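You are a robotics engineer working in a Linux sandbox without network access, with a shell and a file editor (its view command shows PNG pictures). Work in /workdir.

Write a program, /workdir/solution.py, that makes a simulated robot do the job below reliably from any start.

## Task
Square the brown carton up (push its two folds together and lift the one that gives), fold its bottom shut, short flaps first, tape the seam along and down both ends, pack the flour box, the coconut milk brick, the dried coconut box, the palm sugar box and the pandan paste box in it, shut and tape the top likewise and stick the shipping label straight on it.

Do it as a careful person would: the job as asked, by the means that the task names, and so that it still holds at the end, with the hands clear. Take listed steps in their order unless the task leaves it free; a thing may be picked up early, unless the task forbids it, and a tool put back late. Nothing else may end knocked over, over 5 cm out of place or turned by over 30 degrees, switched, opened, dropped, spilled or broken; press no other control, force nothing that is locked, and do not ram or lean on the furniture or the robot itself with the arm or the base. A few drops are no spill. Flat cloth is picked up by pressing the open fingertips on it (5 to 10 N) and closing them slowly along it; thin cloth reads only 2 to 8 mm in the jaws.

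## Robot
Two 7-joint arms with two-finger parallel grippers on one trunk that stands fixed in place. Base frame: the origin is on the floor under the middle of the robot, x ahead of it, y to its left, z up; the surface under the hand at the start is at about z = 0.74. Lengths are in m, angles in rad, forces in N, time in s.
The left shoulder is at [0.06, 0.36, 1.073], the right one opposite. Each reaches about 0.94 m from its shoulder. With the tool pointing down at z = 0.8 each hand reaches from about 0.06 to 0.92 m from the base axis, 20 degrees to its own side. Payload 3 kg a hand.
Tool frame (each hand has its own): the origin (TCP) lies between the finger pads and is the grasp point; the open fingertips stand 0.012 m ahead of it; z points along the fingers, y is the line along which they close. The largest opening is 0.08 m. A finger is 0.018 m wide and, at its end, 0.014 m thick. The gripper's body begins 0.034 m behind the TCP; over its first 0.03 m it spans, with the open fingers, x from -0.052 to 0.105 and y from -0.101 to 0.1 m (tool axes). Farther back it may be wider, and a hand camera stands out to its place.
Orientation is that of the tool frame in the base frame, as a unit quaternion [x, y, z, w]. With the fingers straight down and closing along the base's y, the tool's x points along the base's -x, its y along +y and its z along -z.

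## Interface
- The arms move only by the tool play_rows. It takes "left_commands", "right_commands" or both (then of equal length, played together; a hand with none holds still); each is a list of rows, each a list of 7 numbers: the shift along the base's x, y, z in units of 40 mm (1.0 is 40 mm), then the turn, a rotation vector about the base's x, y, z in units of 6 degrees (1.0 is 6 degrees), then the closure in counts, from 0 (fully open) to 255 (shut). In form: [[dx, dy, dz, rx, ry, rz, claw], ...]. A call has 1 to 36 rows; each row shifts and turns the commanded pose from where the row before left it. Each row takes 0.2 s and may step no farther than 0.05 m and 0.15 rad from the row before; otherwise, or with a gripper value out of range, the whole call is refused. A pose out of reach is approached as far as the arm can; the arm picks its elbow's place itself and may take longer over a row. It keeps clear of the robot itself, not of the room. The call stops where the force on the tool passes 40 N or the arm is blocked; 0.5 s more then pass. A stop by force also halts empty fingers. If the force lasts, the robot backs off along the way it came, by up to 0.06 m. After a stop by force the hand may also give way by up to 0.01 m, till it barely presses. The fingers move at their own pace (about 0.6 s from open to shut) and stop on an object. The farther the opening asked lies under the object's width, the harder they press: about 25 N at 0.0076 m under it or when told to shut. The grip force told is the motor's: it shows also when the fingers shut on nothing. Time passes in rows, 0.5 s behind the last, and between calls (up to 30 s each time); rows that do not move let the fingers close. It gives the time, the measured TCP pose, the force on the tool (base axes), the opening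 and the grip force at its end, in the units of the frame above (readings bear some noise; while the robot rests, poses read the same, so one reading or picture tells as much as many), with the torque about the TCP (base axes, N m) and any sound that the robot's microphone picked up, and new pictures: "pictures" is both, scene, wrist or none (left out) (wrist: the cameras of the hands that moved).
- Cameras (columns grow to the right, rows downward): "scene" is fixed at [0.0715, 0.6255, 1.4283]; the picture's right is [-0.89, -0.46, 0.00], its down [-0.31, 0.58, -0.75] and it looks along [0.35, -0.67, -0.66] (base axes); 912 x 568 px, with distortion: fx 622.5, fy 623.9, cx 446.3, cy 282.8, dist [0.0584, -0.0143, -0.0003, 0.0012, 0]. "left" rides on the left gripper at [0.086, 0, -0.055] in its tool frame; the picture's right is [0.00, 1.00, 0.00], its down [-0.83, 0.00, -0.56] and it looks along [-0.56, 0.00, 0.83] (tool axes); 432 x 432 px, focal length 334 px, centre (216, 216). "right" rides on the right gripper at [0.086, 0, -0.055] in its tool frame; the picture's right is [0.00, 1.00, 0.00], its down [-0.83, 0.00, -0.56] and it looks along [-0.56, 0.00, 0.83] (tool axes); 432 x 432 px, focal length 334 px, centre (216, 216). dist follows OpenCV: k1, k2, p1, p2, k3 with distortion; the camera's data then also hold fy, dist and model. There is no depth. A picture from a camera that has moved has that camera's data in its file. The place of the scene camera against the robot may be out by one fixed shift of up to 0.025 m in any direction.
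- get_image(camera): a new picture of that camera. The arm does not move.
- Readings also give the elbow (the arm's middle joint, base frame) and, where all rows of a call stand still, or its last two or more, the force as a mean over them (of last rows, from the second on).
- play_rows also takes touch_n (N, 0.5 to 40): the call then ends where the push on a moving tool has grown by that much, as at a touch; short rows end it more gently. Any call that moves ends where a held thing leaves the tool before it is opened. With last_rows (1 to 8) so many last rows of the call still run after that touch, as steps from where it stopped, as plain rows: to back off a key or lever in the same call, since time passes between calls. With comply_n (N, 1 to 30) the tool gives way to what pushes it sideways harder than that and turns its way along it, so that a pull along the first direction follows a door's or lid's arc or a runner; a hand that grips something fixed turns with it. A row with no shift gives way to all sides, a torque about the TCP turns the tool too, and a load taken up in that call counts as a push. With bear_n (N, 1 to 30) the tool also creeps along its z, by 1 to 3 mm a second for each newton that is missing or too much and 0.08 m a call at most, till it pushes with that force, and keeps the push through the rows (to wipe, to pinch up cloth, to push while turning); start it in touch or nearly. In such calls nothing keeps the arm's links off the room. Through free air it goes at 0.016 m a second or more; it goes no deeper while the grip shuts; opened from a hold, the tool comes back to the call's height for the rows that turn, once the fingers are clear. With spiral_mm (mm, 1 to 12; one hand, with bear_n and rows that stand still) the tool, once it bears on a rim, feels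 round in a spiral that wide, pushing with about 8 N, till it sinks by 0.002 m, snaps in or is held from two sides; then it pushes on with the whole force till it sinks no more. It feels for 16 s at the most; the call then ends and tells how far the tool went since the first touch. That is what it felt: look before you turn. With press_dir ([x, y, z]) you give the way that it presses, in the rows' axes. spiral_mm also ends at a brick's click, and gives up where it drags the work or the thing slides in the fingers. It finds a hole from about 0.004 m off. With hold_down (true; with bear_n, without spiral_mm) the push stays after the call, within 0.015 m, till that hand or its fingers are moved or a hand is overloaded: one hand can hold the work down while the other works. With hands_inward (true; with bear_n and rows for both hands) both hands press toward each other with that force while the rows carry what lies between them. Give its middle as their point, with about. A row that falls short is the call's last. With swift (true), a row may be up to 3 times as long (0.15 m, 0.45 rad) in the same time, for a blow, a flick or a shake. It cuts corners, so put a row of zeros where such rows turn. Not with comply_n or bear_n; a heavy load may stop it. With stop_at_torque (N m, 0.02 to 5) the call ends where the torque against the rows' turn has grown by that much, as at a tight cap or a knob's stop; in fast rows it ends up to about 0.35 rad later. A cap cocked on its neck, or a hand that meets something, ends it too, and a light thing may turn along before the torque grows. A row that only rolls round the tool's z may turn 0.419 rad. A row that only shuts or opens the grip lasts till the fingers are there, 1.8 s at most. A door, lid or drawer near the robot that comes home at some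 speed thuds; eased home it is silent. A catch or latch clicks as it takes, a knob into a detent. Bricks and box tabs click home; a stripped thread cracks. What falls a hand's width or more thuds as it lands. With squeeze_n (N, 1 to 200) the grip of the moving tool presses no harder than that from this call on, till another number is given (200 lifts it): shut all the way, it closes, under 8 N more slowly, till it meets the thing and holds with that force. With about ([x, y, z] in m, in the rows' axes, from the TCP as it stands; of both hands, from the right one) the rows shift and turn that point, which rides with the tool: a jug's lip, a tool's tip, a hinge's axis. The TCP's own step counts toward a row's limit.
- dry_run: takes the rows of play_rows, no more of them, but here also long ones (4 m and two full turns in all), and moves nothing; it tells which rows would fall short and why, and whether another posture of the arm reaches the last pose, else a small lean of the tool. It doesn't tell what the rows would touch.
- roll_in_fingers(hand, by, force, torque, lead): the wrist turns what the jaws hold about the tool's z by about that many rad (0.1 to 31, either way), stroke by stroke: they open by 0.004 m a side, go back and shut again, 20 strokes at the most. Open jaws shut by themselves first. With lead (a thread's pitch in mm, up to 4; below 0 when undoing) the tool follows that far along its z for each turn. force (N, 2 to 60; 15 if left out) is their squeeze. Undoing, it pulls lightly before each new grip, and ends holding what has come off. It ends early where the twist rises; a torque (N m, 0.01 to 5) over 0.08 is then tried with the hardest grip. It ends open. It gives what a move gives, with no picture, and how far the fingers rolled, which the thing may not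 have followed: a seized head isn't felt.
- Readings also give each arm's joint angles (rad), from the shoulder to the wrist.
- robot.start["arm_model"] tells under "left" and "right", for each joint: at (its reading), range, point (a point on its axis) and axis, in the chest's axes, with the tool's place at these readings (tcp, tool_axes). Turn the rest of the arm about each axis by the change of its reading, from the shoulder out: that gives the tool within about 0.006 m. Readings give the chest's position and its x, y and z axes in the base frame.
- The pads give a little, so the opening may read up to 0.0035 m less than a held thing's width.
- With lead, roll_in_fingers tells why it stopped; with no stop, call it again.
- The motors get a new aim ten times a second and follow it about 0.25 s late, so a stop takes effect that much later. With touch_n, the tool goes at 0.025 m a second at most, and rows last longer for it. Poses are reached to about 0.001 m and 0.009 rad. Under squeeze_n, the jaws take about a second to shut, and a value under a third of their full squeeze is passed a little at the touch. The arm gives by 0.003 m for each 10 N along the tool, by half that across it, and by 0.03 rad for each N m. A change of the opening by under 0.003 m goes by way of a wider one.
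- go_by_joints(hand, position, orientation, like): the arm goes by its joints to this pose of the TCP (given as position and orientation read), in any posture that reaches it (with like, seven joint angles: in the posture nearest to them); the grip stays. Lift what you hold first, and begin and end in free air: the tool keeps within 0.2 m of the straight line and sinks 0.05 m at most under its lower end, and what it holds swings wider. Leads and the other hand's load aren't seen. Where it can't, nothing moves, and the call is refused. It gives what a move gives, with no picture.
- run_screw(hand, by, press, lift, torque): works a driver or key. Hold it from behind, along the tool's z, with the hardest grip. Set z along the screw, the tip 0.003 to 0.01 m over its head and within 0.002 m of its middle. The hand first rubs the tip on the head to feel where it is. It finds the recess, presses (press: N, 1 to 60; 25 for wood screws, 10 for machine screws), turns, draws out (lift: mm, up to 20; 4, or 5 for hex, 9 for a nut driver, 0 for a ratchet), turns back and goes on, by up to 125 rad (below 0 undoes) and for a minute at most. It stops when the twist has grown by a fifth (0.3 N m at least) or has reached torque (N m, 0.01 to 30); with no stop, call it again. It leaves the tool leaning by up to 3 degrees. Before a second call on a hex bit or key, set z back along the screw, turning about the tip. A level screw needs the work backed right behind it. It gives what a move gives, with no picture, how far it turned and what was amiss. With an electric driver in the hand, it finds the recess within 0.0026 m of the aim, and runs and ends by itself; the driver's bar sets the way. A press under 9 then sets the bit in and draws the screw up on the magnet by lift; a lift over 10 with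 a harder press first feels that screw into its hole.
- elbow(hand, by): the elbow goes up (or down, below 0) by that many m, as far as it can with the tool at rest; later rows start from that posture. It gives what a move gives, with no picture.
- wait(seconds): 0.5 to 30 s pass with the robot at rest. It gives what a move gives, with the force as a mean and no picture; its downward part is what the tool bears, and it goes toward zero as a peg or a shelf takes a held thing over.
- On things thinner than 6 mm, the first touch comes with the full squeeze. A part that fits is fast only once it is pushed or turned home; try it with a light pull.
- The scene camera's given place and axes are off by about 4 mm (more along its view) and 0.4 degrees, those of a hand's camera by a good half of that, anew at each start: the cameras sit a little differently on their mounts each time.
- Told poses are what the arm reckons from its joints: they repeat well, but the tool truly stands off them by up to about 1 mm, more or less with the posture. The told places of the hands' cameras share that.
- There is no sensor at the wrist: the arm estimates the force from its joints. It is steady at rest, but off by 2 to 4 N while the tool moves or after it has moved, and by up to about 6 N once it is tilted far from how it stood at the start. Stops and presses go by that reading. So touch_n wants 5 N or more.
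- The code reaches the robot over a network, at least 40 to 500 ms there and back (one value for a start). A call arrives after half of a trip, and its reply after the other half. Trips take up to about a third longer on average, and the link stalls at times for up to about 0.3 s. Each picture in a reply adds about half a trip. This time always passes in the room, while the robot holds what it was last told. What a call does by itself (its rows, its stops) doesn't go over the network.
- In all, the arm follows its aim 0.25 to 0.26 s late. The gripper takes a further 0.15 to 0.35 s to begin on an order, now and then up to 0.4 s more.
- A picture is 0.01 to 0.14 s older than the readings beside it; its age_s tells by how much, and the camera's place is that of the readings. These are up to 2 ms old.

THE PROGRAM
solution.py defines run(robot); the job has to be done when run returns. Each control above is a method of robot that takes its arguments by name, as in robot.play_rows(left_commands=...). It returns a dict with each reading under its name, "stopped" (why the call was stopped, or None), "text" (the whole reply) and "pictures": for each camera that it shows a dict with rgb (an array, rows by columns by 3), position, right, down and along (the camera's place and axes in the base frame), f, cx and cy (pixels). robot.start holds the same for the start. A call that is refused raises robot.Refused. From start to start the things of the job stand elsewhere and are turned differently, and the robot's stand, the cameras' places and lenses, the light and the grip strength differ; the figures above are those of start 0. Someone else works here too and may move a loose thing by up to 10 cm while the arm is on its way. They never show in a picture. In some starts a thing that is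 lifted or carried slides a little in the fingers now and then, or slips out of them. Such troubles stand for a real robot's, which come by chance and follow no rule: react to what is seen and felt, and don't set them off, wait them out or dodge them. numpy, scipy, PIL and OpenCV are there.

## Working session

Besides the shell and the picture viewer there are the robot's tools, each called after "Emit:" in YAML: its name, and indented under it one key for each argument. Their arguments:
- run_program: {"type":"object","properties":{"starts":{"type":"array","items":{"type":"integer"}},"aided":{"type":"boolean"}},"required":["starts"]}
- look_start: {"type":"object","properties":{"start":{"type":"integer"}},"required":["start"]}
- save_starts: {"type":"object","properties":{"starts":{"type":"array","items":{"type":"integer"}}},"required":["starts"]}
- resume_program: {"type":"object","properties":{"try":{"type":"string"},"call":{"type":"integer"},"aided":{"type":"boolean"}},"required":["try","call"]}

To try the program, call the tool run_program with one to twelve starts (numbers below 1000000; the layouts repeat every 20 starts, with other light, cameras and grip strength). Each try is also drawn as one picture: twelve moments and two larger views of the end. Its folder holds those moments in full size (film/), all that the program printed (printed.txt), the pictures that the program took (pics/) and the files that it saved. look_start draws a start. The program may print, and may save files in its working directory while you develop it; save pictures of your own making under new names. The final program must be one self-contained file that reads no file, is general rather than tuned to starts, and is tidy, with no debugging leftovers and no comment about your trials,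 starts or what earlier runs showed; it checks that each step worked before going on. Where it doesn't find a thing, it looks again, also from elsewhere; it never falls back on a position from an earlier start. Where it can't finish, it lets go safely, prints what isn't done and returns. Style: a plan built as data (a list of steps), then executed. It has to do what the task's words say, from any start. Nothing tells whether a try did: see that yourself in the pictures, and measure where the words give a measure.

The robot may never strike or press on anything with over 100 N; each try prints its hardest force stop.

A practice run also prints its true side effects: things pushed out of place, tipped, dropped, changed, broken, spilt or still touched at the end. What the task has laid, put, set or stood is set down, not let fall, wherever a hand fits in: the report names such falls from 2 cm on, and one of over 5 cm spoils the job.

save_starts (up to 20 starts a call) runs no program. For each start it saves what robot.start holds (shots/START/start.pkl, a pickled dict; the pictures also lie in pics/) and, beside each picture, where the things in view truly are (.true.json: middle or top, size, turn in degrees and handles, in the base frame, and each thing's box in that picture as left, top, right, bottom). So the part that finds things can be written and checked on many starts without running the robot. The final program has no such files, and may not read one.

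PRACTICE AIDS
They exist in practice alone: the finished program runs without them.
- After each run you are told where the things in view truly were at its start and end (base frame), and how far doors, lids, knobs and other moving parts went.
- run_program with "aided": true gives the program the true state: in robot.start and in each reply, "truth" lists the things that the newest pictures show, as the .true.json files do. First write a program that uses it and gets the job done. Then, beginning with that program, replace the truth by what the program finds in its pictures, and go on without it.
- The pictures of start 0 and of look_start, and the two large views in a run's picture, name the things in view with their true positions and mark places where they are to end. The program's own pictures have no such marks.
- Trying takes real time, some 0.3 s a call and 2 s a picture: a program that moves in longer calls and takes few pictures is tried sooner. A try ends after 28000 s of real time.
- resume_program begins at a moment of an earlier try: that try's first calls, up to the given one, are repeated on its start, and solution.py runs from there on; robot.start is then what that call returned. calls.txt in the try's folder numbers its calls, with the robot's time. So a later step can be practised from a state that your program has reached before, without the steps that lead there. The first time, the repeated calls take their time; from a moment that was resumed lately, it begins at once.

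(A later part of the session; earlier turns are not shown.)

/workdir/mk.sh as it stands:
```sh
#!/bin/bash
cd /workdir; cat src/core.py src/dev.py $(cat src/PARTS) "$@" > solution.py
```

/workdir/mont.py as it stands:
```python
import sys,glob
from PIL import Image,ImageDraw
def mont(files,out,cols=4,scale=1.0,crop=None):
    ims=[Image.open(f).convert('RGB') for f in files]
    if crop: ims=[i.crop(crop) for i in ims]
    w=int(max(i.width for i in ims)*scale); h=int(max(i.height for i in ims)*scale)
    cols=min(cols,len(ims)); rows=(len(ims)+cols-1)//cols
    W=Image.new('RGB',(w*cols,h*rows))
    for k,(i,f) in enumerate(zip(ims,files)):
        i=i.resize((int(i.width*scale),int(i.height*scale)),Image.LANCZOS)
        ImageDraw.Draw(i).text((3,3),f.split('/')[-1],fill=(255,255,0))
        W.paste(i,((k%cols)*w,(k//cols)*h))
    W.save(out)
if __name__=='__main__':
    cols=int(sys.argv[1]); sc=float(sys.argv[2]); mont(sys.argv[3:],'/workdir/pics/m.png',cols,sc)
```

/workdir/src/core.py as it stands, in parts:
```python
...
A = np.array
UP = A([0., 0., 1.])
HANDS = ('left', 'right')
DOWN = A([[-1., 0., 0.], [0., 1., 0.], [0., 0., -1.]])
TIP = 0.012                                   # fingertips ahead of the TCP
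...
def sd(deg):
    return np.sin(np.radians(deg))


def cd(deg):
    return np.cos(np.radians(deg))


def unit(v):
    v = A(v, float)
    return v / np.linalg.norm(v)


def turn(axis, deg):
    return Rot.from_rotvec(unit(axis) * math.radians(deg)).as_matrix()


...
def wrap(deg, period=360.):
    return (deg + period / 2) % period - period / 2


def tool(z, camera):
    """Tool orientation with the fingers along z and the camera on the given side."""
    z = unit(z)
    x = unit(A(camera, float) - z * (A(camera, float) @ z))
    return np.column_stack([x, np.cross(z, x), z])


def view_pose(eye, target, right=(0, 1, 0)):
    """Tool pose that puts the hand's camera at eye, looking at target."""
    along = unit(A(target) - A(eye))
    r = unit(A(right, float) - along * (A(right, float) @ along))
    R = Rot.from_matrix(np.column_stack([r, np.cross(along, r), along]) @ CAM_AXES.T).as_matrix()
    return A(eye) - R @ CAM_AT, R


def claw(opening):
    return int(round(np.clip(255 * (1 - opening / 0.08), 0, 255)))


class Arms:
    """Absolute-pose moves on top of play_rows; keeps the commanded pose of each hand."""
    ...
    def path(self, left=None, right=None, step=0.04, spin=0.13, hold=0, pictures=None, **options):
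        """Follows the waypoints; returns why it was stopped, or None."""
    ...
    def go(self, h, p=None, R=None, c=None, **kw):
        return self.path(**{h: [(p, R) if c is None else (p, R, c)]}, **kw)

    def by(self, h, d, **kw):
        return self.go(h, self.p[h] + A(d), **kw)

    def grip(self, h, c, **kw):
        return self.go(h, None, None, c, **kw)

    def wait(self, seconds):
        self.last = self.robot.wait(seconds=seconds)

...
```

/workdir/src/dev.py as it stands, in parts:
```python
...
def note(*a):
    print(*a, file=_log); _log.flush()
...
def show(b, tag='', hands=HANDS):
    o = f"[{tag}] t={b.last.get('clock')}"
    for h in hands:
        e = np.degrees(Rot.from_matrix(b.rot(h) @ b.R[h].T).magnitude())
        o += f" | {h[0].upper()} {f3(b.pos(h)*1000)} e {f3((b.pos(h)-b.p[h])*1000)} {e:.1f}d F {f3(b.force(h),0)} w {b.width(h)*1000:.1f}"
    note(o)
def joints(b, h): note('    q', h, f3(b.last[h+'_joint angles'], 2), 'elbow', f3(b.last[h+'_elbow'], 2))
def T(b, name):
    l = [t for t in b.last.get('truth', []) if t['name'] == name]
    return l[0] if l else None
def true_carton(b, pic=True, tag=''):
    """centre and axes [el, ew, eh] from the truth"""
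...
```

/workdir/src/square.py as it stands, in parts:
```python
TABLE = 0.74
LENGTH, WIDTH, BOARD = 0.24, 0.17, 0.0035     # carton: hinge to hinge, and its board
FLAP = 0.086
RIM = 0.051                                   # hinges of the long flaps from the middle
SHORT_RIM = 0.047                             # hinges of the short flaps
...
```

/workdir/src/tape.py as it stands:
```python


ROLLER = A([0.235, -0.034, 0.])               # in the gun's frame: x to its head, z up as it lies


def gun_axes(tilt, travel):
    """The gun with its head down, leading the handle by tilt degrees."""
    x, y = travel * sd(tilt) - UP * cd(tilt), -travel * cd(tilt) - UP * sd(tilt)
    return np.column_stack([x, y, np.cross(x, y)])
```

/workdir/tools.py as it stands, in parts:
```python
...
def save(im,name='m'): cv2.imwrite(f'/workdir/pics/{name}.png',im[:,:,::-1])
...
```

View /workdir/runs/045_start4/film.png

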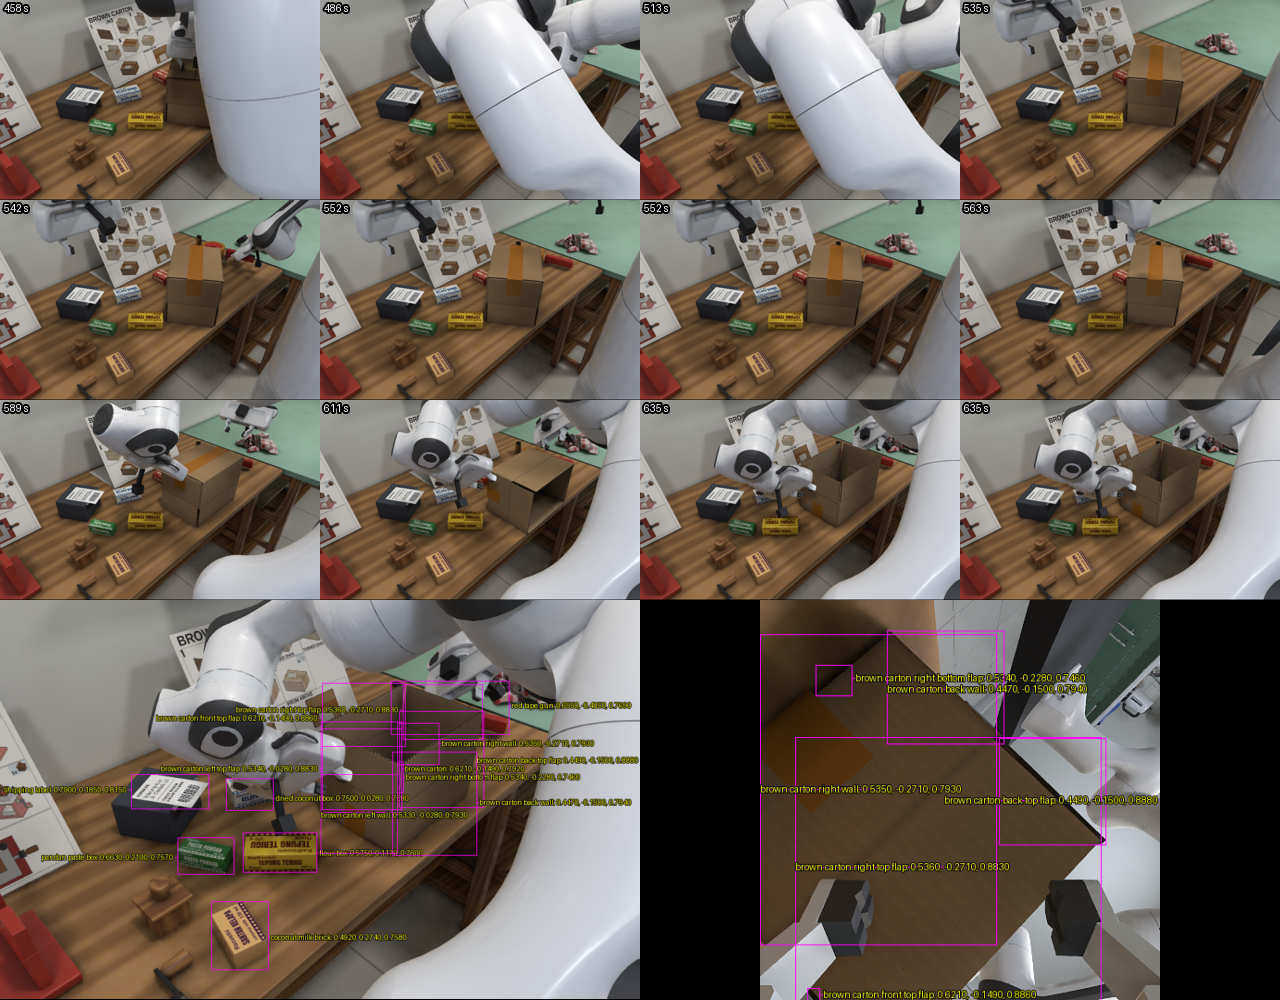

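```bash
cd /workdir
cat > src/pack.py <<'E'


BOXES = {'flour box': (0.12, 0.055, 0.04), 'coconut milk brick': (0.08, 0.05, 0.036), 'dried coconut box': (0.10, 0.055, 0.038),
         'palm sugar box': (0.07, 0.052, 0.034), 'pandan paste box': (0.085, 0.034, 0.034)}
GRIP_DEPTH = 0.008                            # TCP under the top of a box
OFF_CENTRE = 0.029                            # TCP from the carton's middle, so that the hand's camera fits in


def stow(b, h, c, u, size, side, floor):
    """Lowers the held box into the open carton; side: 0 for the middle, or the end that it is pushed to."""
    far = np.cross(UP, u)
    level = tool(-UP, -far)
    line = A([*c[:2], 0.]) + far * OFF_CENTRE
    brim = c[2] + RIM + FLAP
    nose_down = turn(u, -8) @ level
    if (nose_down[:, 0] @ UP) < 0:
        nose_down = turn(u, 8) @ level
    tilt = 15 * side
    leaning = tool(u * sd(tilt) - UP * cd(tilt), -far)
    rest = floor + (size[2] - GRIP_DEPTH) * cd(tilt) + size[1] / 2 * abs(sd(tilt))
    b.go(h, line + UP * (brim + 0.06) - far * 0.012, nose_down); show(b, 'above', [h])
    way = [(line + UP * (brim - 0.052) - far * 0.016, nose_down), (line + UP * (brim - 0.060) - far * 0.007, nose_down), (line + UP * (brim - 0.085) - far * 0.007, nose_down),
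           (line + UP * (brim - 0.10), level), (line + UP * (rest + 0.012) + u * side * 0.028, leaning)]
    for w in way:
        b.path(**{h: [w]}, step=0.01, hold=1); show(b, 'in', [h])
    true_carton(b)
    b.by(h, -UP * 0.02, step=0.002, touch_n=5); show(b, f'set {rest*1000:.0f}', [h])
    b.grip(h, claw(size[1] + (0.014 if side else 0.006)))
    over = floor + size[2] + TIP + 0.012
    if side:
        b.path(**{h: [(b.p[h] - leaning[:, 2] * 0.03 + UP * 0.005, None), (line + UP * over, level)]}, step=0.01); true_carton(b); note(T(b, NAME[0]))
        b.grip(h, 255)
        b.path(**{h: [(line + UP * over - u * side * 0.014, None), (line + UP * (floor + TIP + 0.014) - u * side * 0.014, None)]}, step=0.008); show(b, 'beside', [h])
        b.path(**{h: [(line + UP * (floor + TIP + 0.014), None, claw(0.02))] + [(None, None, claw(w)) for w in (0.03, 0.04, 0.05, 0.06, 0.068)]}, step=0.005, hold=3); show(b, 'pushed', [h])
        b.grip(h, claw(0.05))
    b.path(**{h: [(line + UP * over, None), (line + UP * (brim + 0.06), None)]}, step=0.02)
    true_carton(b); note(T(b, NAME[0]))
NAME = ['']
E
echo "src/square.py src/fold.py src/tape.py src/pack.py" > src/PARTS
cat > exp/p1.py <<'E'
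def run(robot):
    b = Arms(robot)
    c, R = true_carton(b); u = -unit(R[:, 0] * [1, 1, 0]) * np.sign(R[1, 0])
    b.path(left=[(b.p['left'] + UP * 0.15, None), (A([0.5, 0.2, 1.05]), DOWN, 0)], right=[(b.p['right'] + UP * 0.15, None), (A([0.55, -0.45, 1.05]), DOWN, 0)])
    P = {'flour box': (0.575, 0.117, 46, 'left', -1, 0.747, 0.012), 'coconut milk brick': (0.492, 0.274, -14, 'left', 1, 0.747, 0), 'dried coconut box': (0.75, 0.028, -112, 'left', 0, 0.7435, 0),
         'palm sugar box': (0.741, -0.165, 2, 'right', 1, 0.782, 0), 'pandan paste box': (0.663, 0.21, -151, 'left', 0, 0.7815, 0)}
    for name, (x, y, yaw, h, side, floor, off) in P.items():
        size = BOXES[name]; NAME[0] = name
        R = turn(UP, wrap(yaw, 180)) @ DOWN
        if 'sugar' in name: R = turn(UP, 2) @ DOWN
        at = A([x, y, TABLE + size[2] - GRIP_DEPTH]) - R[:, 0] * off
        b.go(h, A([*at[:2], 1.0]), R, 0)
        b.go(h, at + UP * 0.1, pictures='both'); note(name, T(b, name))
        b.go(h, at, step=0.02); b.grip(h, 255); show(b, 'grip', [h])
        if b.go(h, A([*at[:2], 1.0]), step=0.03): break
        stow(b, h, c, u, size, side, floor)
        b.go(h, *view_pose(c + UP * 0.33 - A([0.03, 0, 0]), c), pictures='wrist')
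        b.go(h, A([0.55, 0.2 if h == 'left' else -0.45, 1.05]), DOWN)
E
./mk.sh exp/p1.py
```

```text
(no output)
```

Emit:
resume_program:
  try: "runs/045_start4"
  call: 195
  aided: true

```text
start 4: the program ran to its end; ended at 871 s after 110 calls; force stops 0; side effects: kit flour broken; kit pandan broken; picture: runs/046_start4/film.png
truly, at the start (base frame, m): brown carton middle [0.518, -0.103, 0.742], turned -90.0 degrees; flour box middle [0.556, 0.106, 0.76], turned 20.0 degrees; brown carton inside top [0.473, -0.103, 0.828], turned -90.0 degrees; coconut milk brick middle [0.492, 0.274, 0.758], turned -14.0 degrees; dried coconut box middle [0.75, 0.028, 0.759], turned -112.0 degrees; palm sugar box middle [0.741, -0.165, 0.757], turned 2.0 degrees; pandan paste box middle [0.663, 0.21, 0.757], turned -151.0 degrees; shipping label middle [0.79, 0.185, 0.815], turned -59.0 degrees; wooden pusher middle [0.603, 0.325, 0.781], turned -90.0 degrees; brown carton back top flap middle [0.612, -0.273, 0.752], turned to 0.0 degrees (shut 90.0, open 0.0); brown carton front top flap middle [0.612, -0.103, 0.742], turned to 0.0 degrees (shut 90.0, open 0.0); brown carton back wall middle [0.518, -0.273, 0.752], turned to 178.0 degrees (shut 90.0, open 0.0); brown carton left top flap middle [0.608, -0.068, 0.749], turned to 0.0 degrees (shut 90.0, open 0.0); crank handle middle [0.49, 0.376, 0.753], turned 0.0 degrees; carton leaflet middle [0.932, -0.185, 0.873], turned -90.0 degrees; brown carton left wall middle [0.518, -0.068, 0.749], turned to 2.0 degrees (shut 90.0, open 0.0)
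truly, at the end (base frame, m): brown carton middle [0.623, -0.141, 0.792], turned -88.0 degrees; flour box middle [0.556, -0.07, 0.768], turned 1.0 degrees; coconut milk brick middle [0.565, -0.228, 0.766], turned 0.0 degrees; dried coconut box middle [0.565, -0.15, 0.763], turned -179.0 degrees; palm sugar box middle [0.563, -0.227, 0.801], turned 2.0 degrees; pandan paste box middle [0.563, -0.15, 0.799], turned -179.0 degrees; shipping label middle [0.79, 0.185, 0.815], turned -59.0 degrees; brown carton right top flap middle [0.541, -0.266, 0.883], turned to -1.4 degrees (shut 90.0, open 0.0); brown carton left top flap middle [0.534, -0.021, 0.883], turned to -0.0 degrees (shut 90.0, open 0.0); wooden pusher middle [0.603, 0.325, 0.781], turned -90.0 degrees; red tape gun middle [0.655, -0.485, 0.769], turned 14.0 degrees; brown carton right wall middle [0.54, -0.265, 0.793], turned to 90.0 degrees (shut 90.0, open 0.0); brown carton left wall middle [0.533, -0.021, 0.793], turned to 90.0 degrees (shut 90.0, open 0.0); crank handle middle [0.49, 0.376, 0.753], turned 0.0 degrees; brown carton front top flap middle [0.624, -0.141, 0.886], turned to 0.6 degrees (shut 90.0, open 0.0); brown carton back top flap middle [0.45, -0.146, 0.888], turned to -0.7 degrees (shut 90.0, open 0.0)
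truly, parts that move: brown carton back top flap turns from 90 (shut) to 0 (open) degrees: 0 at the start, -0.7 to 3.8 on the way, -0.7 at the end; brown carton front top flap turns from 90 (shut) to 0 (open) degrees: 0 at the start, -0.3 to 0.6 on the way, 0.6 at the end; brown carton back wall turns from 90 (shut) to 0 (open) degrees: 178 at the start, 90 to 178 on the way, 90 at the end; brown carton left top flap turns from 90 (shut) to 0 (open) degrees: 0 at the start, 0 to 0 on the way, -0 at the end; brown carton left wall turns from 90 (shut) to 0 (open) degrees: 2 at the start, 2 to 90 on the way, 90 at the end; brown carton left bottom flap turns from 90 (shut) to 0 (open) degrees: 89.7 at the start, 89.7 to 89.7 on the way, 89.7 at the end; brown carton back bottom flap turns from 90 (shut) to 0 (open) degrees: 89.7 at the start, 89.4 to 89.7 on the way, 89.4 at the end; brown carton front bottom flap turns from 90 (shut) to 0 (open) degrees: 89.6 at the start, 89.5 to 89.6 on the way, 89.5 at the end
```

```bash
cd /workdir; ./lg 150 | sed -E "s/'size.*'yaw'/yaw/; s/'handles.*//"
```

```text
    C 534 -150 793 yaw -89.5 eh 0.01 0.00 1.00 res 0 lB=90 rB=90 bT=1 lT=-0 rT=0 fT=0
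flour box {'name': 'flour box', 'centre': [0.575, 0.117, 0.76], yaw: 46.0, 'tilt': 0, 'foot_top_z': [0.74, 0.78]}
[grip] t=649.0 | L 583 125 773 e -1 -1 1 0.2d F 0 -1 6 w 46.0
[above] t=654.2 | L 550 -150 991 e -1 -1 1 0.3d F 0 -0 -0 w 46.0
[in] t=657.7 | L 546 -150 879 e -1 -0 1 0.2d F -0 -1 2 w 46.0
[in] t=659.3 | L 556 -150 871 e -0 -0 1 0.2d F -1 -1 -0 w 46.0
[in] t=661.0 | L 556 -150 846 e -0 -0 1 0.2d F -0 -2 1 w 46.0
[in] t=662.6 | L 563 -150 830 e -0 -1 0 0.2d F -0 -1 0 w 46.0
[in] t=664.7 | L 562 -122 798 e -0 -1 0 0.2d F 0 -2 1 w 46.0
    C 534 -150 793 yaw -89.5 eh 0.01 0.00 1.00 res 1 bB=90 lB=90 rB=90 fB=90 bT=1 lT=-0 fT=0
STOPPED stopped in row 10 (left hand): the arm was blocked (forearm on something outside)
[set 785] t=668.1 | L 565 -126 792 e 0 0 0 0.0d F -0 -1 0 w 46.0
    C 534 -150 793 yaw -89.4 eh 0.01 0.00 1.00 res 1 bB=90 lB=90 rB=90 bT=1 lT=-0 rT=0 fT=-0
{'name': 'flour box', 'centre': [0.554, -0.12, 0.767], yaw: 1.0, 'tilt': 7, 'foot_top_z': [0.743, 0.791]}
[beside] t=677.2 | L 563 -163 773 e -0 0 -0 0.2d F 0 -4 4 w 0.0
[pushed] t=680.4 | L 563 -148 772 e -0 1 -1 0.4d F 1 -2 2 w 68.5
    C 536 -137 793 yaw -88.0 eh 0.01 0.00 1.00 res 1 bB=90 rB=90 bT=1 lT=-0 rT=-0 fT=-0
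{'name': 'flour box', 'centre': [0.554, -0.067, 0.768], yaw: 1.0, 'tilt': 1, 'foot_top_z': [0.747, 0.788]}
coconut milk brick {'name': 'coconut milk brick', 'centre': [0.492, 0.274, 0.758], yaw: -14.0, 'tilt': 0, 'foot_top_z':
[grip] t=699.3 | L 492 275 768 e 0 1 -1 0.3d F 0 -2 2 w 49.9
[above] t=705.1 | L 551 -148 989 e -0 1 -1 0.4d F -0 -1 -1 w 49.9
[in] t=708.7 | L 548 -148 878 e 1 1 -0 0.3d F 0 -2 0 w 49.9
[in] t=710.2 | L 557 -149 870 e 1 0 -0 0.3d F -1 -2 1 w 49.9
[in] t=712.0 | L 557 -149 845 e 1 -0 0 0.3d F -0 -1 0 w 49.9
[in] t=713.5 | L 564 -148 830 e 1 1 0 0.3d F 1 -2 0 w 49.9
[in] t=715.7 | L 564 -176 793 e 1 1 0 0.3d F 1 -0 1 w 49.9
    C 536 -142 793 yaw -88.3 eh 0.01 -0.00 1.00 res 1 bB=90 lB=90 rB=90 fB=90 bT=1 rT=-2 fT=-0
STOPPED stopped in row 10 (left hand): the force on the tool changed by as much as was asked
[set 781] t=719.2 | L 564 -176 777 e 0 0 0 0.0d F -0 -1 0 w 49.9
    C 536 -144 793 yaw -88.4 eh 0.01 0.00 1.00 res 1 bB=90 lB=90 fB=90 bT=1 lT=-0 rT=-2 fT=-0
{'name': 'coconut milk brick', 'centre': [0.564, -0.183, 0.765], yaw: 1.0, 'tilt': 1, 'foot_top_z': [0.747, 0.784]}
[beside] t=727.3 | L 563 -136 773 e 0 -1 0 0.0d F 0 -2 2 w 0.0
[pushed] t=730.5 | L 563 -150 774 e -0 -1 0 0.2d F 1 -2 3 w 67.9
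    C 536 -143 793 yaw -88.4 eh 0.01 0.00 1.00 res 1 bB=90 lB=90 bT=0 lT=-0 rT=-2 fT=-0
{'name': 'coconut milk brick', 'centre': [0.565, -0.227, 0.766], yaw: 0.0, 'tilt': 1, 'foot_top_z': [0.747, 0.784]}
dried coconut box {'name': 'dried coconut box', 'centre': [0.75, 0.028, 0.759], yaw: -112.0, 'tilt': 0, 'foot_top_z': [
[grip] t=752.0 | L 750 27 770 e -0 -1 0 0.4d F -1 -0 2 w 54.7
[above] t=757.5 | L 551 -150 990 e -0 -1 0 0.3d F -0 0 0 w 54.7
[in] t=761.1 | L 547 -150 879 e 0 -0 1 0.3d F 0 -1 2 w 54.7
[in] t=762.6 | L 556 -150 871 e -0 -1 1 0.3d F 0 -1 1 w 54.7
[in] t=764.4 | L 556 -150 846 e 0 -1 1 0.3d F -0 -1 1 w 54.7
[in] t=765.9 | L 563 -150 831 e 0 -1 1 0.4d F -1 -0 1 w 54.7
[in] t=768.1 | L 563 -150 786 e 0 -1 0 0.4d F -0 -1 0 w 54.7
    C 537 -143 793 yaw -88.4 eh 0.01 -0.00 1.00 res 1 bB=90 lB=90 rB=90 fB=90 bT=0 fT=-0
STOPPED stopped in row 9 (left hand): the force on the tool changed by as much as was asked
[set 774] t=771.5 | L 563 -150 774 e 0 0 0 0.0d F -0 -1 3 w 54.7
    C 536 -143 793 yaw -88.4 eh 0.01 0.00 1.00 res 0 bB=89 lB=90 bT=0 lT=-0 rT=-1 fT=-0
{'name': 'dried coconut box', 'centre': [0.565, -0.15, 0.763], yaw: -179.0, 'tilt': 0, 'foot_top_z': [0.743, 0.782]}
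palm sugar box {'name': 'palm sugar box', 'centre': [0.741, -0.165, 0.757], yaw: 2.0, 'tilt': 0, 'foot_top_z': [0.74, 
[grip] t=793.2 | R 743 -164 773 e 2 1 7 0.5d F -1 2 2 w 51.7
[above] t=797.9 | R 551 -149 989 e -0 0 -1 0.3d F -0 1 -2 w 51.7
[in] t=801.5 | R 548 -149 877 e 1 0 -1 0.2d F -0 -1 -1 w 51.7
[in] t=803.0 | R 556 -149 869 e 1 0 -1 0.2d F -1 0 -2 w 51.7
[in] t=804.8 | R 556 -149 844 e 0 0 -1 0.2d F -0 -1 -1 w 51.7
[in] t=806.3 | R 563 -149 829 e -0 -0 -1 0.1d F -0 1 -1 w 51.7
[in] t=808.1 | R 564 -177 826 e 1 0 0 0.1d F -0 2 -1 w 51.7
    C 536 -143 793 yaw -88.4 eh 0.01 -0.00 1.00 res 1 bB=89 rB=90 fB=90 bT=0 rT=-1 fT=1
STOPPED stopped in row 5 (right hand): the force on the tool changed by as much as was asked
[set 814] t=810.8 | R 564 -177 819 e 0 0 0 0.0d F -1 1 0 w 51.7
    C 536 -143 793 yaw -88.4 eh 0.01 -0.00 1.00 res 1 bB=89 rB=90 fB=90 bT=-0 rT=-1 fT=1
{'name': 'palm sugar box', 'centre': [0.561, -0.182, 0.8], yaw: 0.0, 'tilt': 2, 'foot_top_z': [0.782, 0.818]}
[beside] t=819.2 | R 562 -135 808 e -1 0 0 0.3d F -1 0 -0 w 0.0
[pushed] t=822.3 | R 562 -150 808 e -1 -1 0 0.2d F -0 -0 -0 w 67.9
    C 537 -143 793 yaw -88.4 eh 0.01 0.00 1.00 res 1 fB=90 bT=-1 lT=-0 rT=-1 fT=1
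{'name': 'palm sugar box', 'centre': [0.563, -0.227, 0.801], yaw: 2.0, 'tilt': 1, 'foot_top_z': [0.783, 0.818]}
pandan paste box {'name': 'pandan paste box', 'centre': [0.663, 0.21, 0.757], yaw: -151.0, 'tilt': 0, 'foot_top_z': [
[grip] t=839.8 | L 663 210 767 e -0 -1 1 0.1d F 0 -2 1 w 16.6
[above] t=846.1 | L 551 -149 990 e 0 1 1 0.3d F 0 -2 1 w 12.2
[in] t=850.4 | L 547 -150 878 e -0 -0 -0 0.3d F -0 -1 1 w 12.2
[in] t=851.9 | L 556 -150 870 e -0 -1 -0 0.3d F -1 -0 2 w 12.2
[in] t=853.6 | L 556 -150 845 e -0 -0 -0 0.3d F -1 -2 2 w 12.2
[in] t=855.3 | L 563 -150 830 e -0 -0 0 0.4d F 0 -1 0 w 12.2
[in] t=856.8 | L 563 -149 819 e -0 0 -0 0.3d F -0 0 1 w 12.2
    C 537 -143 793 yaw -88.4 eh 0.01 -0.00 1.00 res 1 bB=89 lB=90 rB=90 fB=90 bT=-1 fT=1
STOPPED stopped in row 7 (left hand): the force on the tool changed by as much as was asked
[set 808] t=860.0 | L 563 -150 808 e 0 0 0 0.0d F 1 -2 2 w 12.2
    C 537 -143 793 yaw -88.4 eh 0.01 0.00 1.00 res 1 fB=90 bT=-1 lT=-0 rT=-1 fT=1
{'name': 'pandan paste box', 'centre': [0.563, -0.15, 0.799], yaw: -179.0, 'tilt': 0, 'foot_top_z': [0.782, 0.816]}
```

```bash
cd /workdir
ls runs/046_start4/pics | tr '\n' ' '; cd runs/046_start4/pics; python3 ../../../mont.py 2 1 $(ls *_scene.png | sed -n '3,4p') $(ls *left.png | tail -1)  2>&1 | tail -1; ls /workdir/pics/m.png -la
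```

```text
245_scene.json 245_scene.png 246_scene.json 246_scene.png 249_left.json 249_left.png 249_scene.json 249_scene.png 259_scene.json 259_scene.png 263_scene.json 263_scene.png 269_scene.json 269_scene.png 270_left.json 270_left.png 273_left.json 273_left.png 273_scene.json 273_scene.png 283_scene.json 283_scene.png 287_scene.json 287_scene.png 293_scene.json 293_scene.png 294_left.json 294_left.png 297_left.json 297_left.png 297_scene.json 297_scene.png 307_scene.json 307_scene.png 311_scene.json 311_scene.png 312_left.json 312_left.png 315_right.json 315_right.png 315_scene.json 315_scene.png 325_scene.json 325_scene.png 329_scene.json 329_scene.png 335_scene.json 335_scene.png 336_right.json 336_right.png 339_left.json 339_left.png 339_scene.json 339_scene.png 349_scene.json 349_scene.png 353_scene.json 353_scene.png 354_left.json 354_left.png -rw-r--r-- 1 agent agent 1464346 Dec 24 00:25 /workdir/pics/m.png
```

```bash
cd /workdir; P=runs/046_start4/pics; python3 mont.py 3 1 $P/259_scene.png $P/270_left.png $P/354_left.png; cat mont.py
```

```text
import sys,glob
from PIL import Image,ImageDraw
def mont(files,out,cols=4,scale=1.0,crop=None):
    ims=[Image.open(f).convert('RGB') for f in files]
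    if crop: ims=[i.crop(crop) for i in ims]
    w=int(max(i.width for i in ims)*scale); h=int(max(i.height for i in ims)*scale)
    cols=min(cols,len(ims)); rows=(len(ims)+cols-1)//cols
    W=Image.new('RGB',(w*cols,h*rows))
    for k,(i,f) in enumerate(zip(ims,files)):
        i=i.resize((int(i.width*scale),int(i.height*scale)),Image.LANCZOS)
        ImageDraw.Draw(i).text((3,3),f.split('/')[-1],fill=(255,255,0))
        W.paste(i,((k%cols)*w,(k//cols)*h))
    W.save(out)
if __name__=='__main__':
    cols=int(sys.argv[1]); sc=float(sys.argv[2]); mont(sys.argv[3:],'/workdir/pics/m.png',cols,sc)
```

View /workdir/pics/m.png

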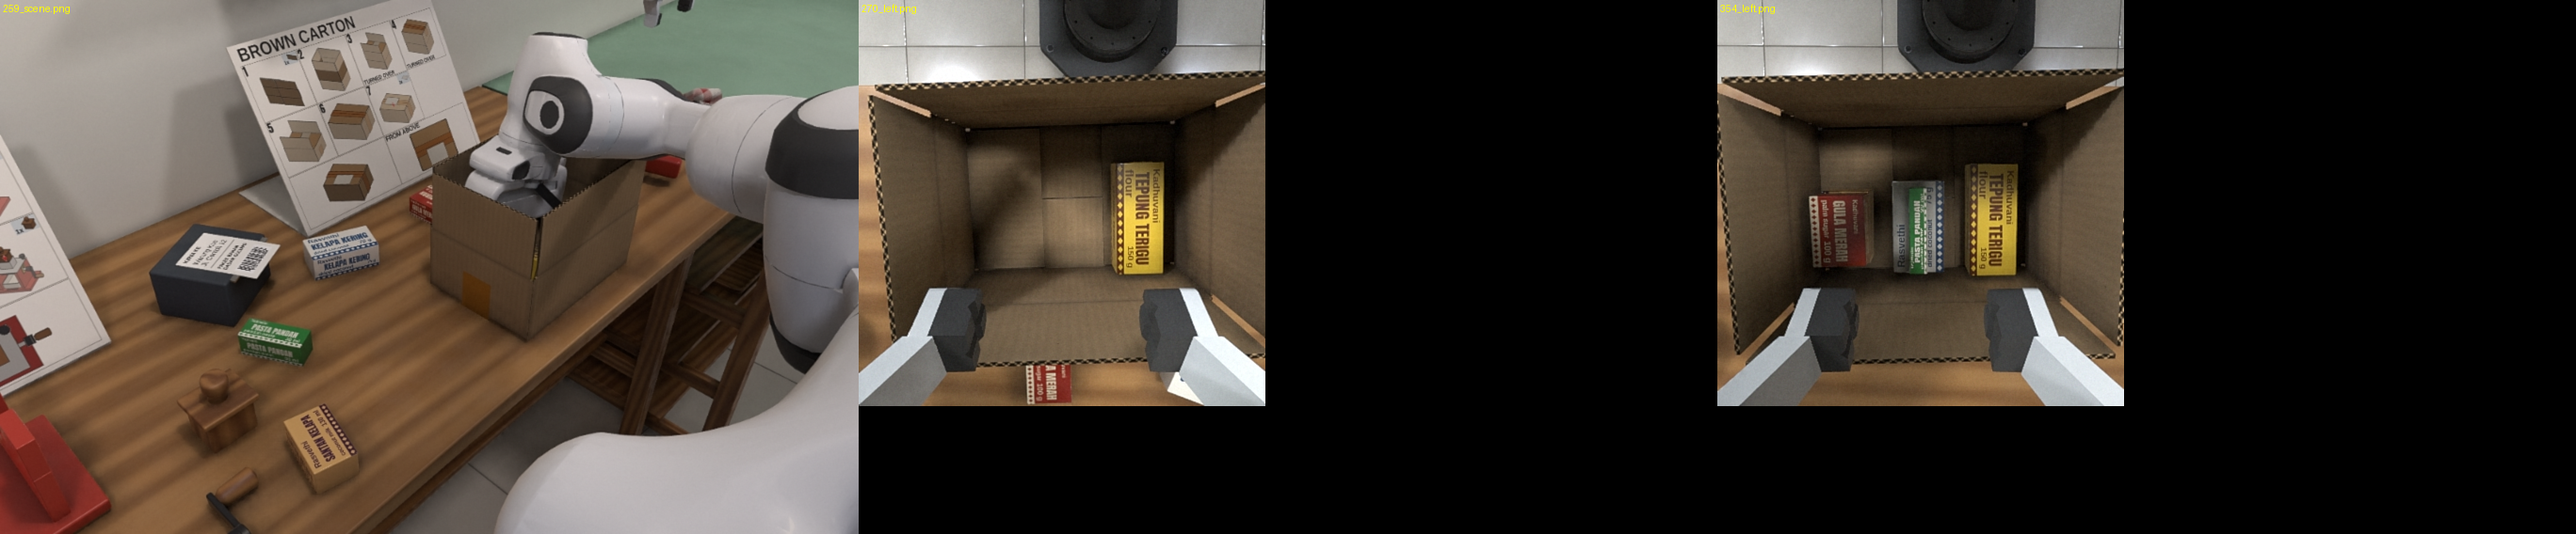

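```bash
cd /workdir; P=runs/046_start4/pics; python3 - <<E
from PIL import Image
a=Image.open('$P/259_scene.png').crop((430,10,830,330)).resize((800,640),Image.LANCZOS)
b=Image.open('$P/283_scene.png').crop((430,10,830,330)).resize((800,640),Image.LANCZOS)
W=Image.new('RGB',(1600,640)); W.paste(a,(0,0)); W.paste(b,(800,0)); W.save('pics/m.png')
E
sed -n 1,60p kin.py; sed -n 1,80p bk.py; sed -n 205,215p runs/046_start4/calls.txt
```

```text
import pickle, numpy as np, sys
sys.path.insert(0,'/workdir')
from scipy.spatial.transform import Rotation as Rot
A=np.array
_s=pickle.load(open('/workdir/shots/4/start.pkl','rb')); M=_s['arm_model']; CH=A([0,0,1.073])
def rod(a,t):
    K=A([[0,-a[2],a[1]],[a[2],0,-a[0]],[-a[1],a[0],0]]); return np.eye(3)+np.sin(t)*K+(1-np.cos(t))*K@K
for h in M:
    for k in ('at','range','point','axis','tcp','tool_axes'): M[h][k]=A(M[h][k],float)
    M[h]['axis']/=np.linalg.norm(M[h]['axis'],axis=1)[:,None]
def fk(h,q):
    m=M[h]; R=np.eye(3); t=np.zeros(3); P=[]; X=[]
    for i in range(7):
        a=m['axis'][i]; p=m['point'][i]; P.append(R@p+t+CH); X.append(R@a)
        Ri=rod(a,q[i]-m['at'][i]); t=R@(p-Ri@p)+t; R=R@Ri
    return R@m['tcp']+t+CH, R@m['tool_axes'].T, A(P), A(X)
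def ik(h,p,R,q0=None,it=60,pull=0.3):
    m=M[h]; lo,hi=m['range'].T; q=(m['at'] if q0 is None else A(q0,float)).copy(); mid=(lo+hi)/2; half=(hi-lo)/2
    for k in range(it):
        pp,RR,P,X=fk(h,q); e=np.r_[p-pp,0.3*Rot.from_matrix(R@RR.T).as_rotvec()]
        J=np.vstack([np.cross(X,pp-P).T,0.3*X.T]); Ji=J.T@np.linalg.inv(J@J.T+1e-4*np.eye(6))
        z=(q-mid)/half; g=-pull*z**5*(k<it-8)
        dq=Ji@e+(np.eye(7)-Ji@J)@g; n=np.abs(dq).max()
        if n>0.3: dq*=0.3/n
        q=np.clip(q+dq,lo,hi)
        if n<1e-4: break
    return q, np.linalg.norm(e), np.minimum(q-lo,hi-q).min()
def track(h,poses,q0=None,start=None,n=8):
    """follow poses from the start posture; returns [(q, err, margin, elbow, wrist)]"""
    q=M[h]['at'] if q0 is None else q0; p0,R0=fk(h,q)[:2]; out=[]
    for p,R in poses:
        rv=Rot.from_matrix(R@R0.T).as_rotvec(); k=max(1,int(max(np.linalg.norm(rv)/0.3,np.linalg.norm(p-p0)/0.08)))
        for t in np.arange(1,k+1)/k: q,e,mg=ik(h,p0+(p-p0)*t,Rot.from_rotvec(rv*t).as_matrix()@R0,q,it=20)
        P=fk(h,q)[2]; out.append((q,e,mg,P[3],P[4])); p0,R0=p,R
    return out
def report(h,poses,q0=None):
    o=track(h,poses,q0)
    for (p,R),(q,e,mg,el,wr) in zip(poses,o): print(h[0],np.round(p,2),'q',np.round(q,1),'err %.3f mg %.2f'%(e,mg),'el',np.round(el,2),'wr',np.round(wr,2))
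    return o[-1][0]
"""batch kinematics for offline reach studies"""
import numpy as np
from kin import M, CH, Rot, A
exec(open('/workdir/src/core.py').read().split('class Arms')[0])
def fkb(h,q):
    m=M[h]; N=len(q); R=np.tile(np.eye(3),(N,1,1)); t=np.zeros((N,3)); P=[]; X=[]
    for i in range(7):
        a=m['axis'][i]; p=m['point'][i]; P.append(R@p+t+CH); X.append(R@a)
        K=A([[0,-a[2],a[1]],[a[2],0,-a[0]],[-a[1],a[0],0]]); d=(q[:,i]-m['at'][i])[:,None,None]
        Ri=np.eye(3)+np.sin(d)*K+(1-np.cos(d))*(K@K)
        t=np.einsum('nij,nj->ni',R,p-Ri@p)+t; R=R@Ri
    return R@m['tcp']+t+CH, R@m['tool_axes'].T, np.stack(P,1), np.stack(X,1)
def ikb(h,p,R,q,it=12,pull=0.25):
    lo,hi=M[h]['range'].T; mid=(lo+hi)/2; half=(hi-lo)/2
    for k in range(it):
        pp,RR,P,X=fkb(h,q); e=np.c_[p-pp,0.3*Rot.from_matrix(R@RR.transpose(0,2,1)).as_rotvec()]
        J=np.concatenate([np.cross(X,pp[:,None]-P),0.3*X],2).transpose(0,2,1)
        Ji=J.transpose(0,2,1)@np.linalg.inv(J@J.transpose(0,2,1)+1e-4*np.eye(6))
        g=-pull*(np.exp(-(hi-q)/0.3)-np.exp(-(q-lo)/0.3))*(k<it-3)
        dq=(Ji@e[...,None]+(np.eye(7)-Ji@J)@g[...,None])[...,0]
        dq*=np.minimum(1,0.4/(np.abs(dq).max(1)+1e-9))[:,None]; q=np.clip(q+dq,lo,hi)
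    return q,np.linalg.norm(e,axis=1),np.minimum(q-lo,hi-q).min(1)
def best(h,poses,N=48,seed=0,top=1):
    lo,hi=M[h]['range'].T; q=np.random.RandomState(seed).uniform(lo,hi,(N,7)); q[0]=M[h]['at']
    q,e,mg=ikb(h,*poses[0],q,it=45); Q=[]; S=np.full(N,9.)
    for p,R in poses:
        q,e,mg=ikb(h,p,R,q,it=8); Q.append(q); S=np.minimum(S,np.where(e>0.003,-e*10,mg))
    o=np.argsort(-S)[:top]; return [(S[i],A(Q)[:,i]) for i in o]
ROLLER=A([0.235,-0.034,0.])
def gun_axes(tilt,travel):
    x,y=travel*sd(tilt)-UP*cd(tilt),-travel*cd(tilt)-UP*sd(tilt); return np.column_stack([x,y,np.cross(x,y)])
def grasp(pitch,cam): return tool([sd(pitch),0,-cd(pitch)],[cam,0,0])
def tape_poses(top,t,Rg,pg=A([.04,0,.004]),b0=20,b1=-52):
    e=0.1355; st=[(-e,-.055,b0),(-e,0,b0),(-.12,.012,b0*.7),(-.06,.012,b0*.3),(0,.012,0),(.06,.012,b1*.4),(.12,.012,b1*.8),(e,0,b1),(e,-.055,b1)]
    out=[]
    for s,hh,b in st:
        G=gun_axes(b,t); out.append((top+t*s+UP*hh-G@ROLLER+G@pg,G@Rg))
    return out
205 659.3 s play_rows
206 661.0 s play_rows
207 662.6 s play_rows
208 664.7 s play_rows
209 665.1 s get_image
210 668.1 s play_rows
211 670.0 s play_rows
212 672.4 s play_rows
213 672.9 s get_image
214 674.9 s play_rows
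215 677.2 s play_rows
```

View /workdir/pics/m.png

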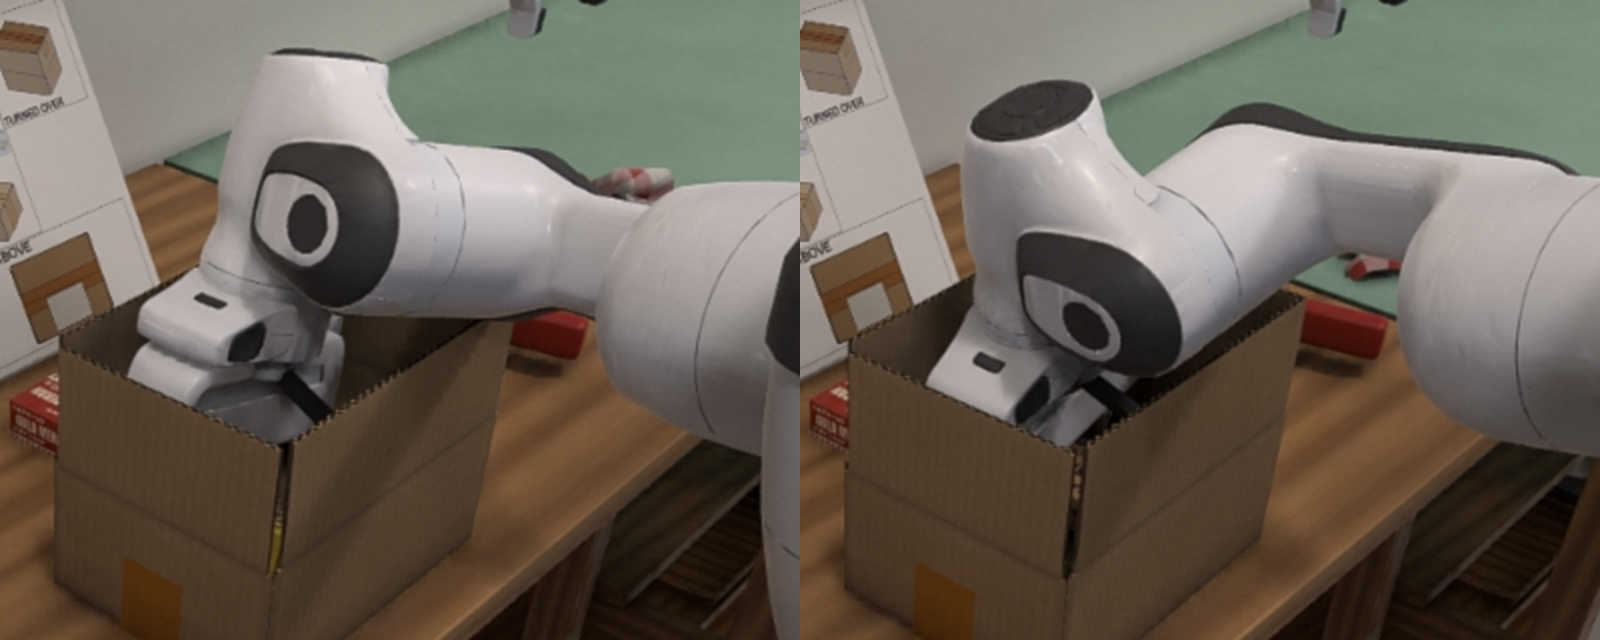

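```bash
cd /workdir
cat > src/pack.py <<'E'


BOXES = {'flour box': (0.12, 0.055, 0.04), 'coconut milk brick': (0.08, 0.05, 0.036), 'dried coconut box': (0.10, 0.055, 0.038),
         'palm sugar box': (0.07, 0.052, 0.034), 'pandan paste box': (0.085, 0.034, 0.034)}
GRIP_DEPTH = 0.004                            # TCP under the top of a box
OFF_CENTRE = 0.029                            # TCP from the carton's middle, so that the hand's camera fits in


def stow(b, h, c, u, size, side, floor):
    """Lowers the held box into the open carton; side: 0 for the middle, or the end that it is pushed to."""
    far = np.cross(UP, u)
    level = tool(-UP, -far)
    line = A([*c[:2], 0.]) + far * OFF_CENTRE
    brim = c[2] + RIM + FLAP

    def toward(end, height):
        """The pose that gets farthest to that end; the forearm must stay above the flaps."""
        tilt = {1: 13, 0: 0, -1: 7}[end]
        reach = LENGTH / 2 - 0.002 - 0.101 * cd(tilt) + 0.037 * sd(tilt)
        return line + u * end * reach + UP * height, tool(u * end * sd(tilt) - UP * cd(tilt), -far)

    block_first = tool(-UP * cd(8) - far * sd(8), -far)
    b.go(h, line + UP * (brim + 0.06) - far * 0.012, block_first)
    b.path(**{h: [(line + UP * (brim - 0.052) - far * 0.016, block_first), (line + UP * (brim - 0.060) - far * 0.007, block_first),
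                  (line + UP * (brim - 0.085) - far * 0.007, block_first), (line + UP * (brim - 0.10), level),
                  toward(side, floor + size[2] + 0.012)]}, step=0.012, hold=1); show(b, 'in', [h])
    b.by(h, -UP * 0.022, step=0.002, touch_n=5); show(b, 'set', [h])
    b.grip(h, claw(size[1] + (0.014 if side else 0.006)))
    over = floor + size[2] + TIP + 0.012
    if side:
        low = floor + size[2] - 0.002
        b.path(**{h: [(b.p[h] - b.R[h][:, 2] * 0.026 + UP * 0.003, None), (line + UP * over, level)]}, step=0.01); true_carton(b); note(T(b, NAME[0]))
        b.grip(h, 255)
        b.path(**{h: [toward(-side, over), toward(-side, low), (line + UP * low - u * side * 0.017, level)]}, step=0.008); show(b, 'beside', [h])
        b.path(**{h: [(None, None, claw(w)) for w in (0.015, 0.03, 0.045, 0.06, 0.07, 0.08, 0.08, 0.08)] + [(line + UP * low - u * side * 0.005, None)]}, step=0.004, hold=2); show(b, 'pushed', [h])
        b.grip(h, claw(0.06))
    b.path(**{h: [(line + UP * over, None), (line + UP * (brim + 0.06), None)]}, step=0.02)
    true_carton(b); note(T(b, NAME[0]))
NAME = ['']
E
cat > src/fold.py <<'E'


def tuck_short_flaps(b, rim, u, beyond):
    """Both hands fold the short flaps in from the ends, that many degrees past level. rim: middle of the opening."""
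    hinge = rim - UP * (RIM - SHORT_RIM)

    def move(states, **kw):
        paths = {h: [] for h in HANDS}
        for inward, height, slope in states:
            for h, s in (('left', -1), ('right', 1)):
                R = tool(-s * u * cd(slope) - UP * sd(slope), -UP)
                tip = hinge + s * u * (LENGTH / 2 - inward) + UP * height
                paths[h].append((tip - R @ A([0.009, 0, TIP]), R, claw(0.03)))
        return b.path(**paths, **kw)

    move([(-0.07, 0.13, 35), (-0.04, 0.07, 25), (-0.02, 0.05, 25)])
    move([(0.012, 0.046, 25), (0.028, 0.032, 25), (0.028, BOARD, 25)], step=0.006)
    move([(0.028 * cd(a) + BOARD * sd(a), BOARD * cd(a) - 0.028 * sd(a), max(25, a + 3)) for a in (beyond / 2, beyond)], step=0.003); show(b, 'tucked'); true_carton(b)
    b.wait(15)
    move([(0.025, 0.01, 30), (0.0, 0.06, 25)], step=0.01)
    move([(-0.06, 0.14, 40)]); true_carton(b)


def long_flap_poses(rim, u, side):
    """Poses in which shut fingers push a long flap (side -1 near, +1 far) to the given angles."""
    w = np.cross(UP, u) * side
    ahead = turn(UP, -50) @ -w
    R = tool(ahead * sd(40) - UP * cd(40), -ahead)
    corners = [R @ A([x, y, TIP]) for x in (-0.008, 0.008) for y in (-0.014, 0.014)]

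    def pose(angle, clear=0.):
        radius = np.interp(angle, [20, 70, 90], [0.072, 0.042, 0.034])
        up, out = UP * cd(angle) - w * sd(angle), w * cd(angle) + UP * sd(angle)
        point = rim + w * WIDTH / 2 + u * side * 0.04 + up * radius + out * (BOARD + clear)
        return point - R @ A([0, 0, TIP]) + out * (R[:, 2] @ out * TIP - min(q @ out for q in corners)), R, 255
    return pose


def close_long_flaps(b, rim, u):
    w = np.cross(UP, u)
    R = tool(-UP, -w)
    hold = rim - w * 0.05 + UP * (TIP - 0.004)
    far, near = long_flap_poses(rim, u, 1), long_flap_poses(rim, u, -1)
    b.path(left=[(hold + w * 0.015 + UP * 0.14, R, 0)], right=[(far(0, 0.04)[0] + UP * 0.06 + u * 0.12, turn(UP, 60) @ DOWN, 255)]); joints(b, 'left')
    b.go('left', hold + w * 0.015 + UP * 0.045, step=0.02)
    b.path(left=[(hold + w * 0.012 + UP * 0.028, None), (hold + w * 0.003 + UP * 0.015, None), (hold, None)], step=0.008, hold=1); show(b, 'straddle'); true_carton(b)
    b.path(right=[(None, far(0)[1]), far(0, 0.04), far(0, 0.015)]); show(b, 'far'); joints(b, 'right')
    b.path(right=[far(a) for a in range(0, 91, 10)] + [far(90, -0.002)], step=0.008, hold=1); show(b, 90); true_carton(b)
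    b.path(left=[(hold + w * 0.008 + UP * 0.02, None), (hold + w * 0.008 + UP * 0.12, None)], step=0.02); true_carton(b)
    b.path(left=[(near(0, 0.04)[0] + UP * 0.07, *near(0)[1:]), near(0, 0.015)]); show(b, 'near'); joints(b, 'left')
    b.path(left=[near(a) for a in range(0, 91, 10)] + [near(90, -0.002)], step=0.008, hold=1); show(b, 90); true_carton(b)
    b.wait(20)
    b.path(left=[near(a) for a in (75, 60, 45, 35)] + [(near(35, 0.03)[0] + UP * 0.06 - u * 0.1, None)],
           right=[far(a) for a in (75, 60, 45, 35)] + [(far(35, 0.03)[0] + UP * 0.06 + u * 0.1, None)], step=0.015)
    true_carton(b)
E
cat > exp/p2.py <<'E'
def run(robot):
    b = Arms(robot)
    c, R = true_carton(b); u = -unit(R[:, 0] * [1, 1, 0]) * np.sign(R[1, 0])
    b.path(left=[(b.p['left'] + UP * 0.15, None), (A([0.5, 0.2, 1.05]), DOWN, 0)], right=[(b.p['right'] + UP * 0.15, None), (A([0.55, -0.45, 1.05]), DOWN, 0)])
    P = {'flour box': (0.575, 0.117, 46, 'left', -1, 0.747, 0.012), 'coconut milk brick': (0.492, 0.274, -14, 'left', 1, 0.747, 0), 'dried coconut box': (0.75, 0.028, -112, 'left', 0, 0.7435, 0),
         'palm sugar box': (0.741, -0.165, 2, 'right', 1, 0.783, 0), 'pandan paste box': (0.663, 0.21, -151, 'left', 0, 0.7815, 0)}
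    for name, (x, y, yaw, h, side, floor, off) in P.items():
        size = BOXES[name]; NAME[0] = name
        R = turn(UP, wrap(yaw, 180)) @ DOWN
        at = A([x, y, TABLE + size[2] - GRIP_DEPTH]) - R[:, 0] * off
        b.go(h, A([*at[:2], 1.0]), R, 0)
        b.go(h, at + UP * 0.1, pictures='wrist')
        b.go(h, at, step=0.02); b.grip(h, 255, squeeze_n=8); show(b, 'grip', [h]); note(b.last[h + '_finger_force'])
        if b.go(h, A([*at[:2], 1.0]), step=0.03): break
        stow(b, h, c, u, size, side, floor)
        b.go(h, A([0.55, 0.2 if h == 'left' else -0.45, 1.05]), DOWN)
    c, R = true_carton(b); u = -unit(R[:, 0] * [1, 1, 0]) * np.sign(R[1, 0])
    tuck_short_flaps(b, c + UP * RIM, u, 18)
    close_long_flaps(b, c + UP * RIM, u)
E
./mk.sh exp/p2.py
```

```text
(no output)
```

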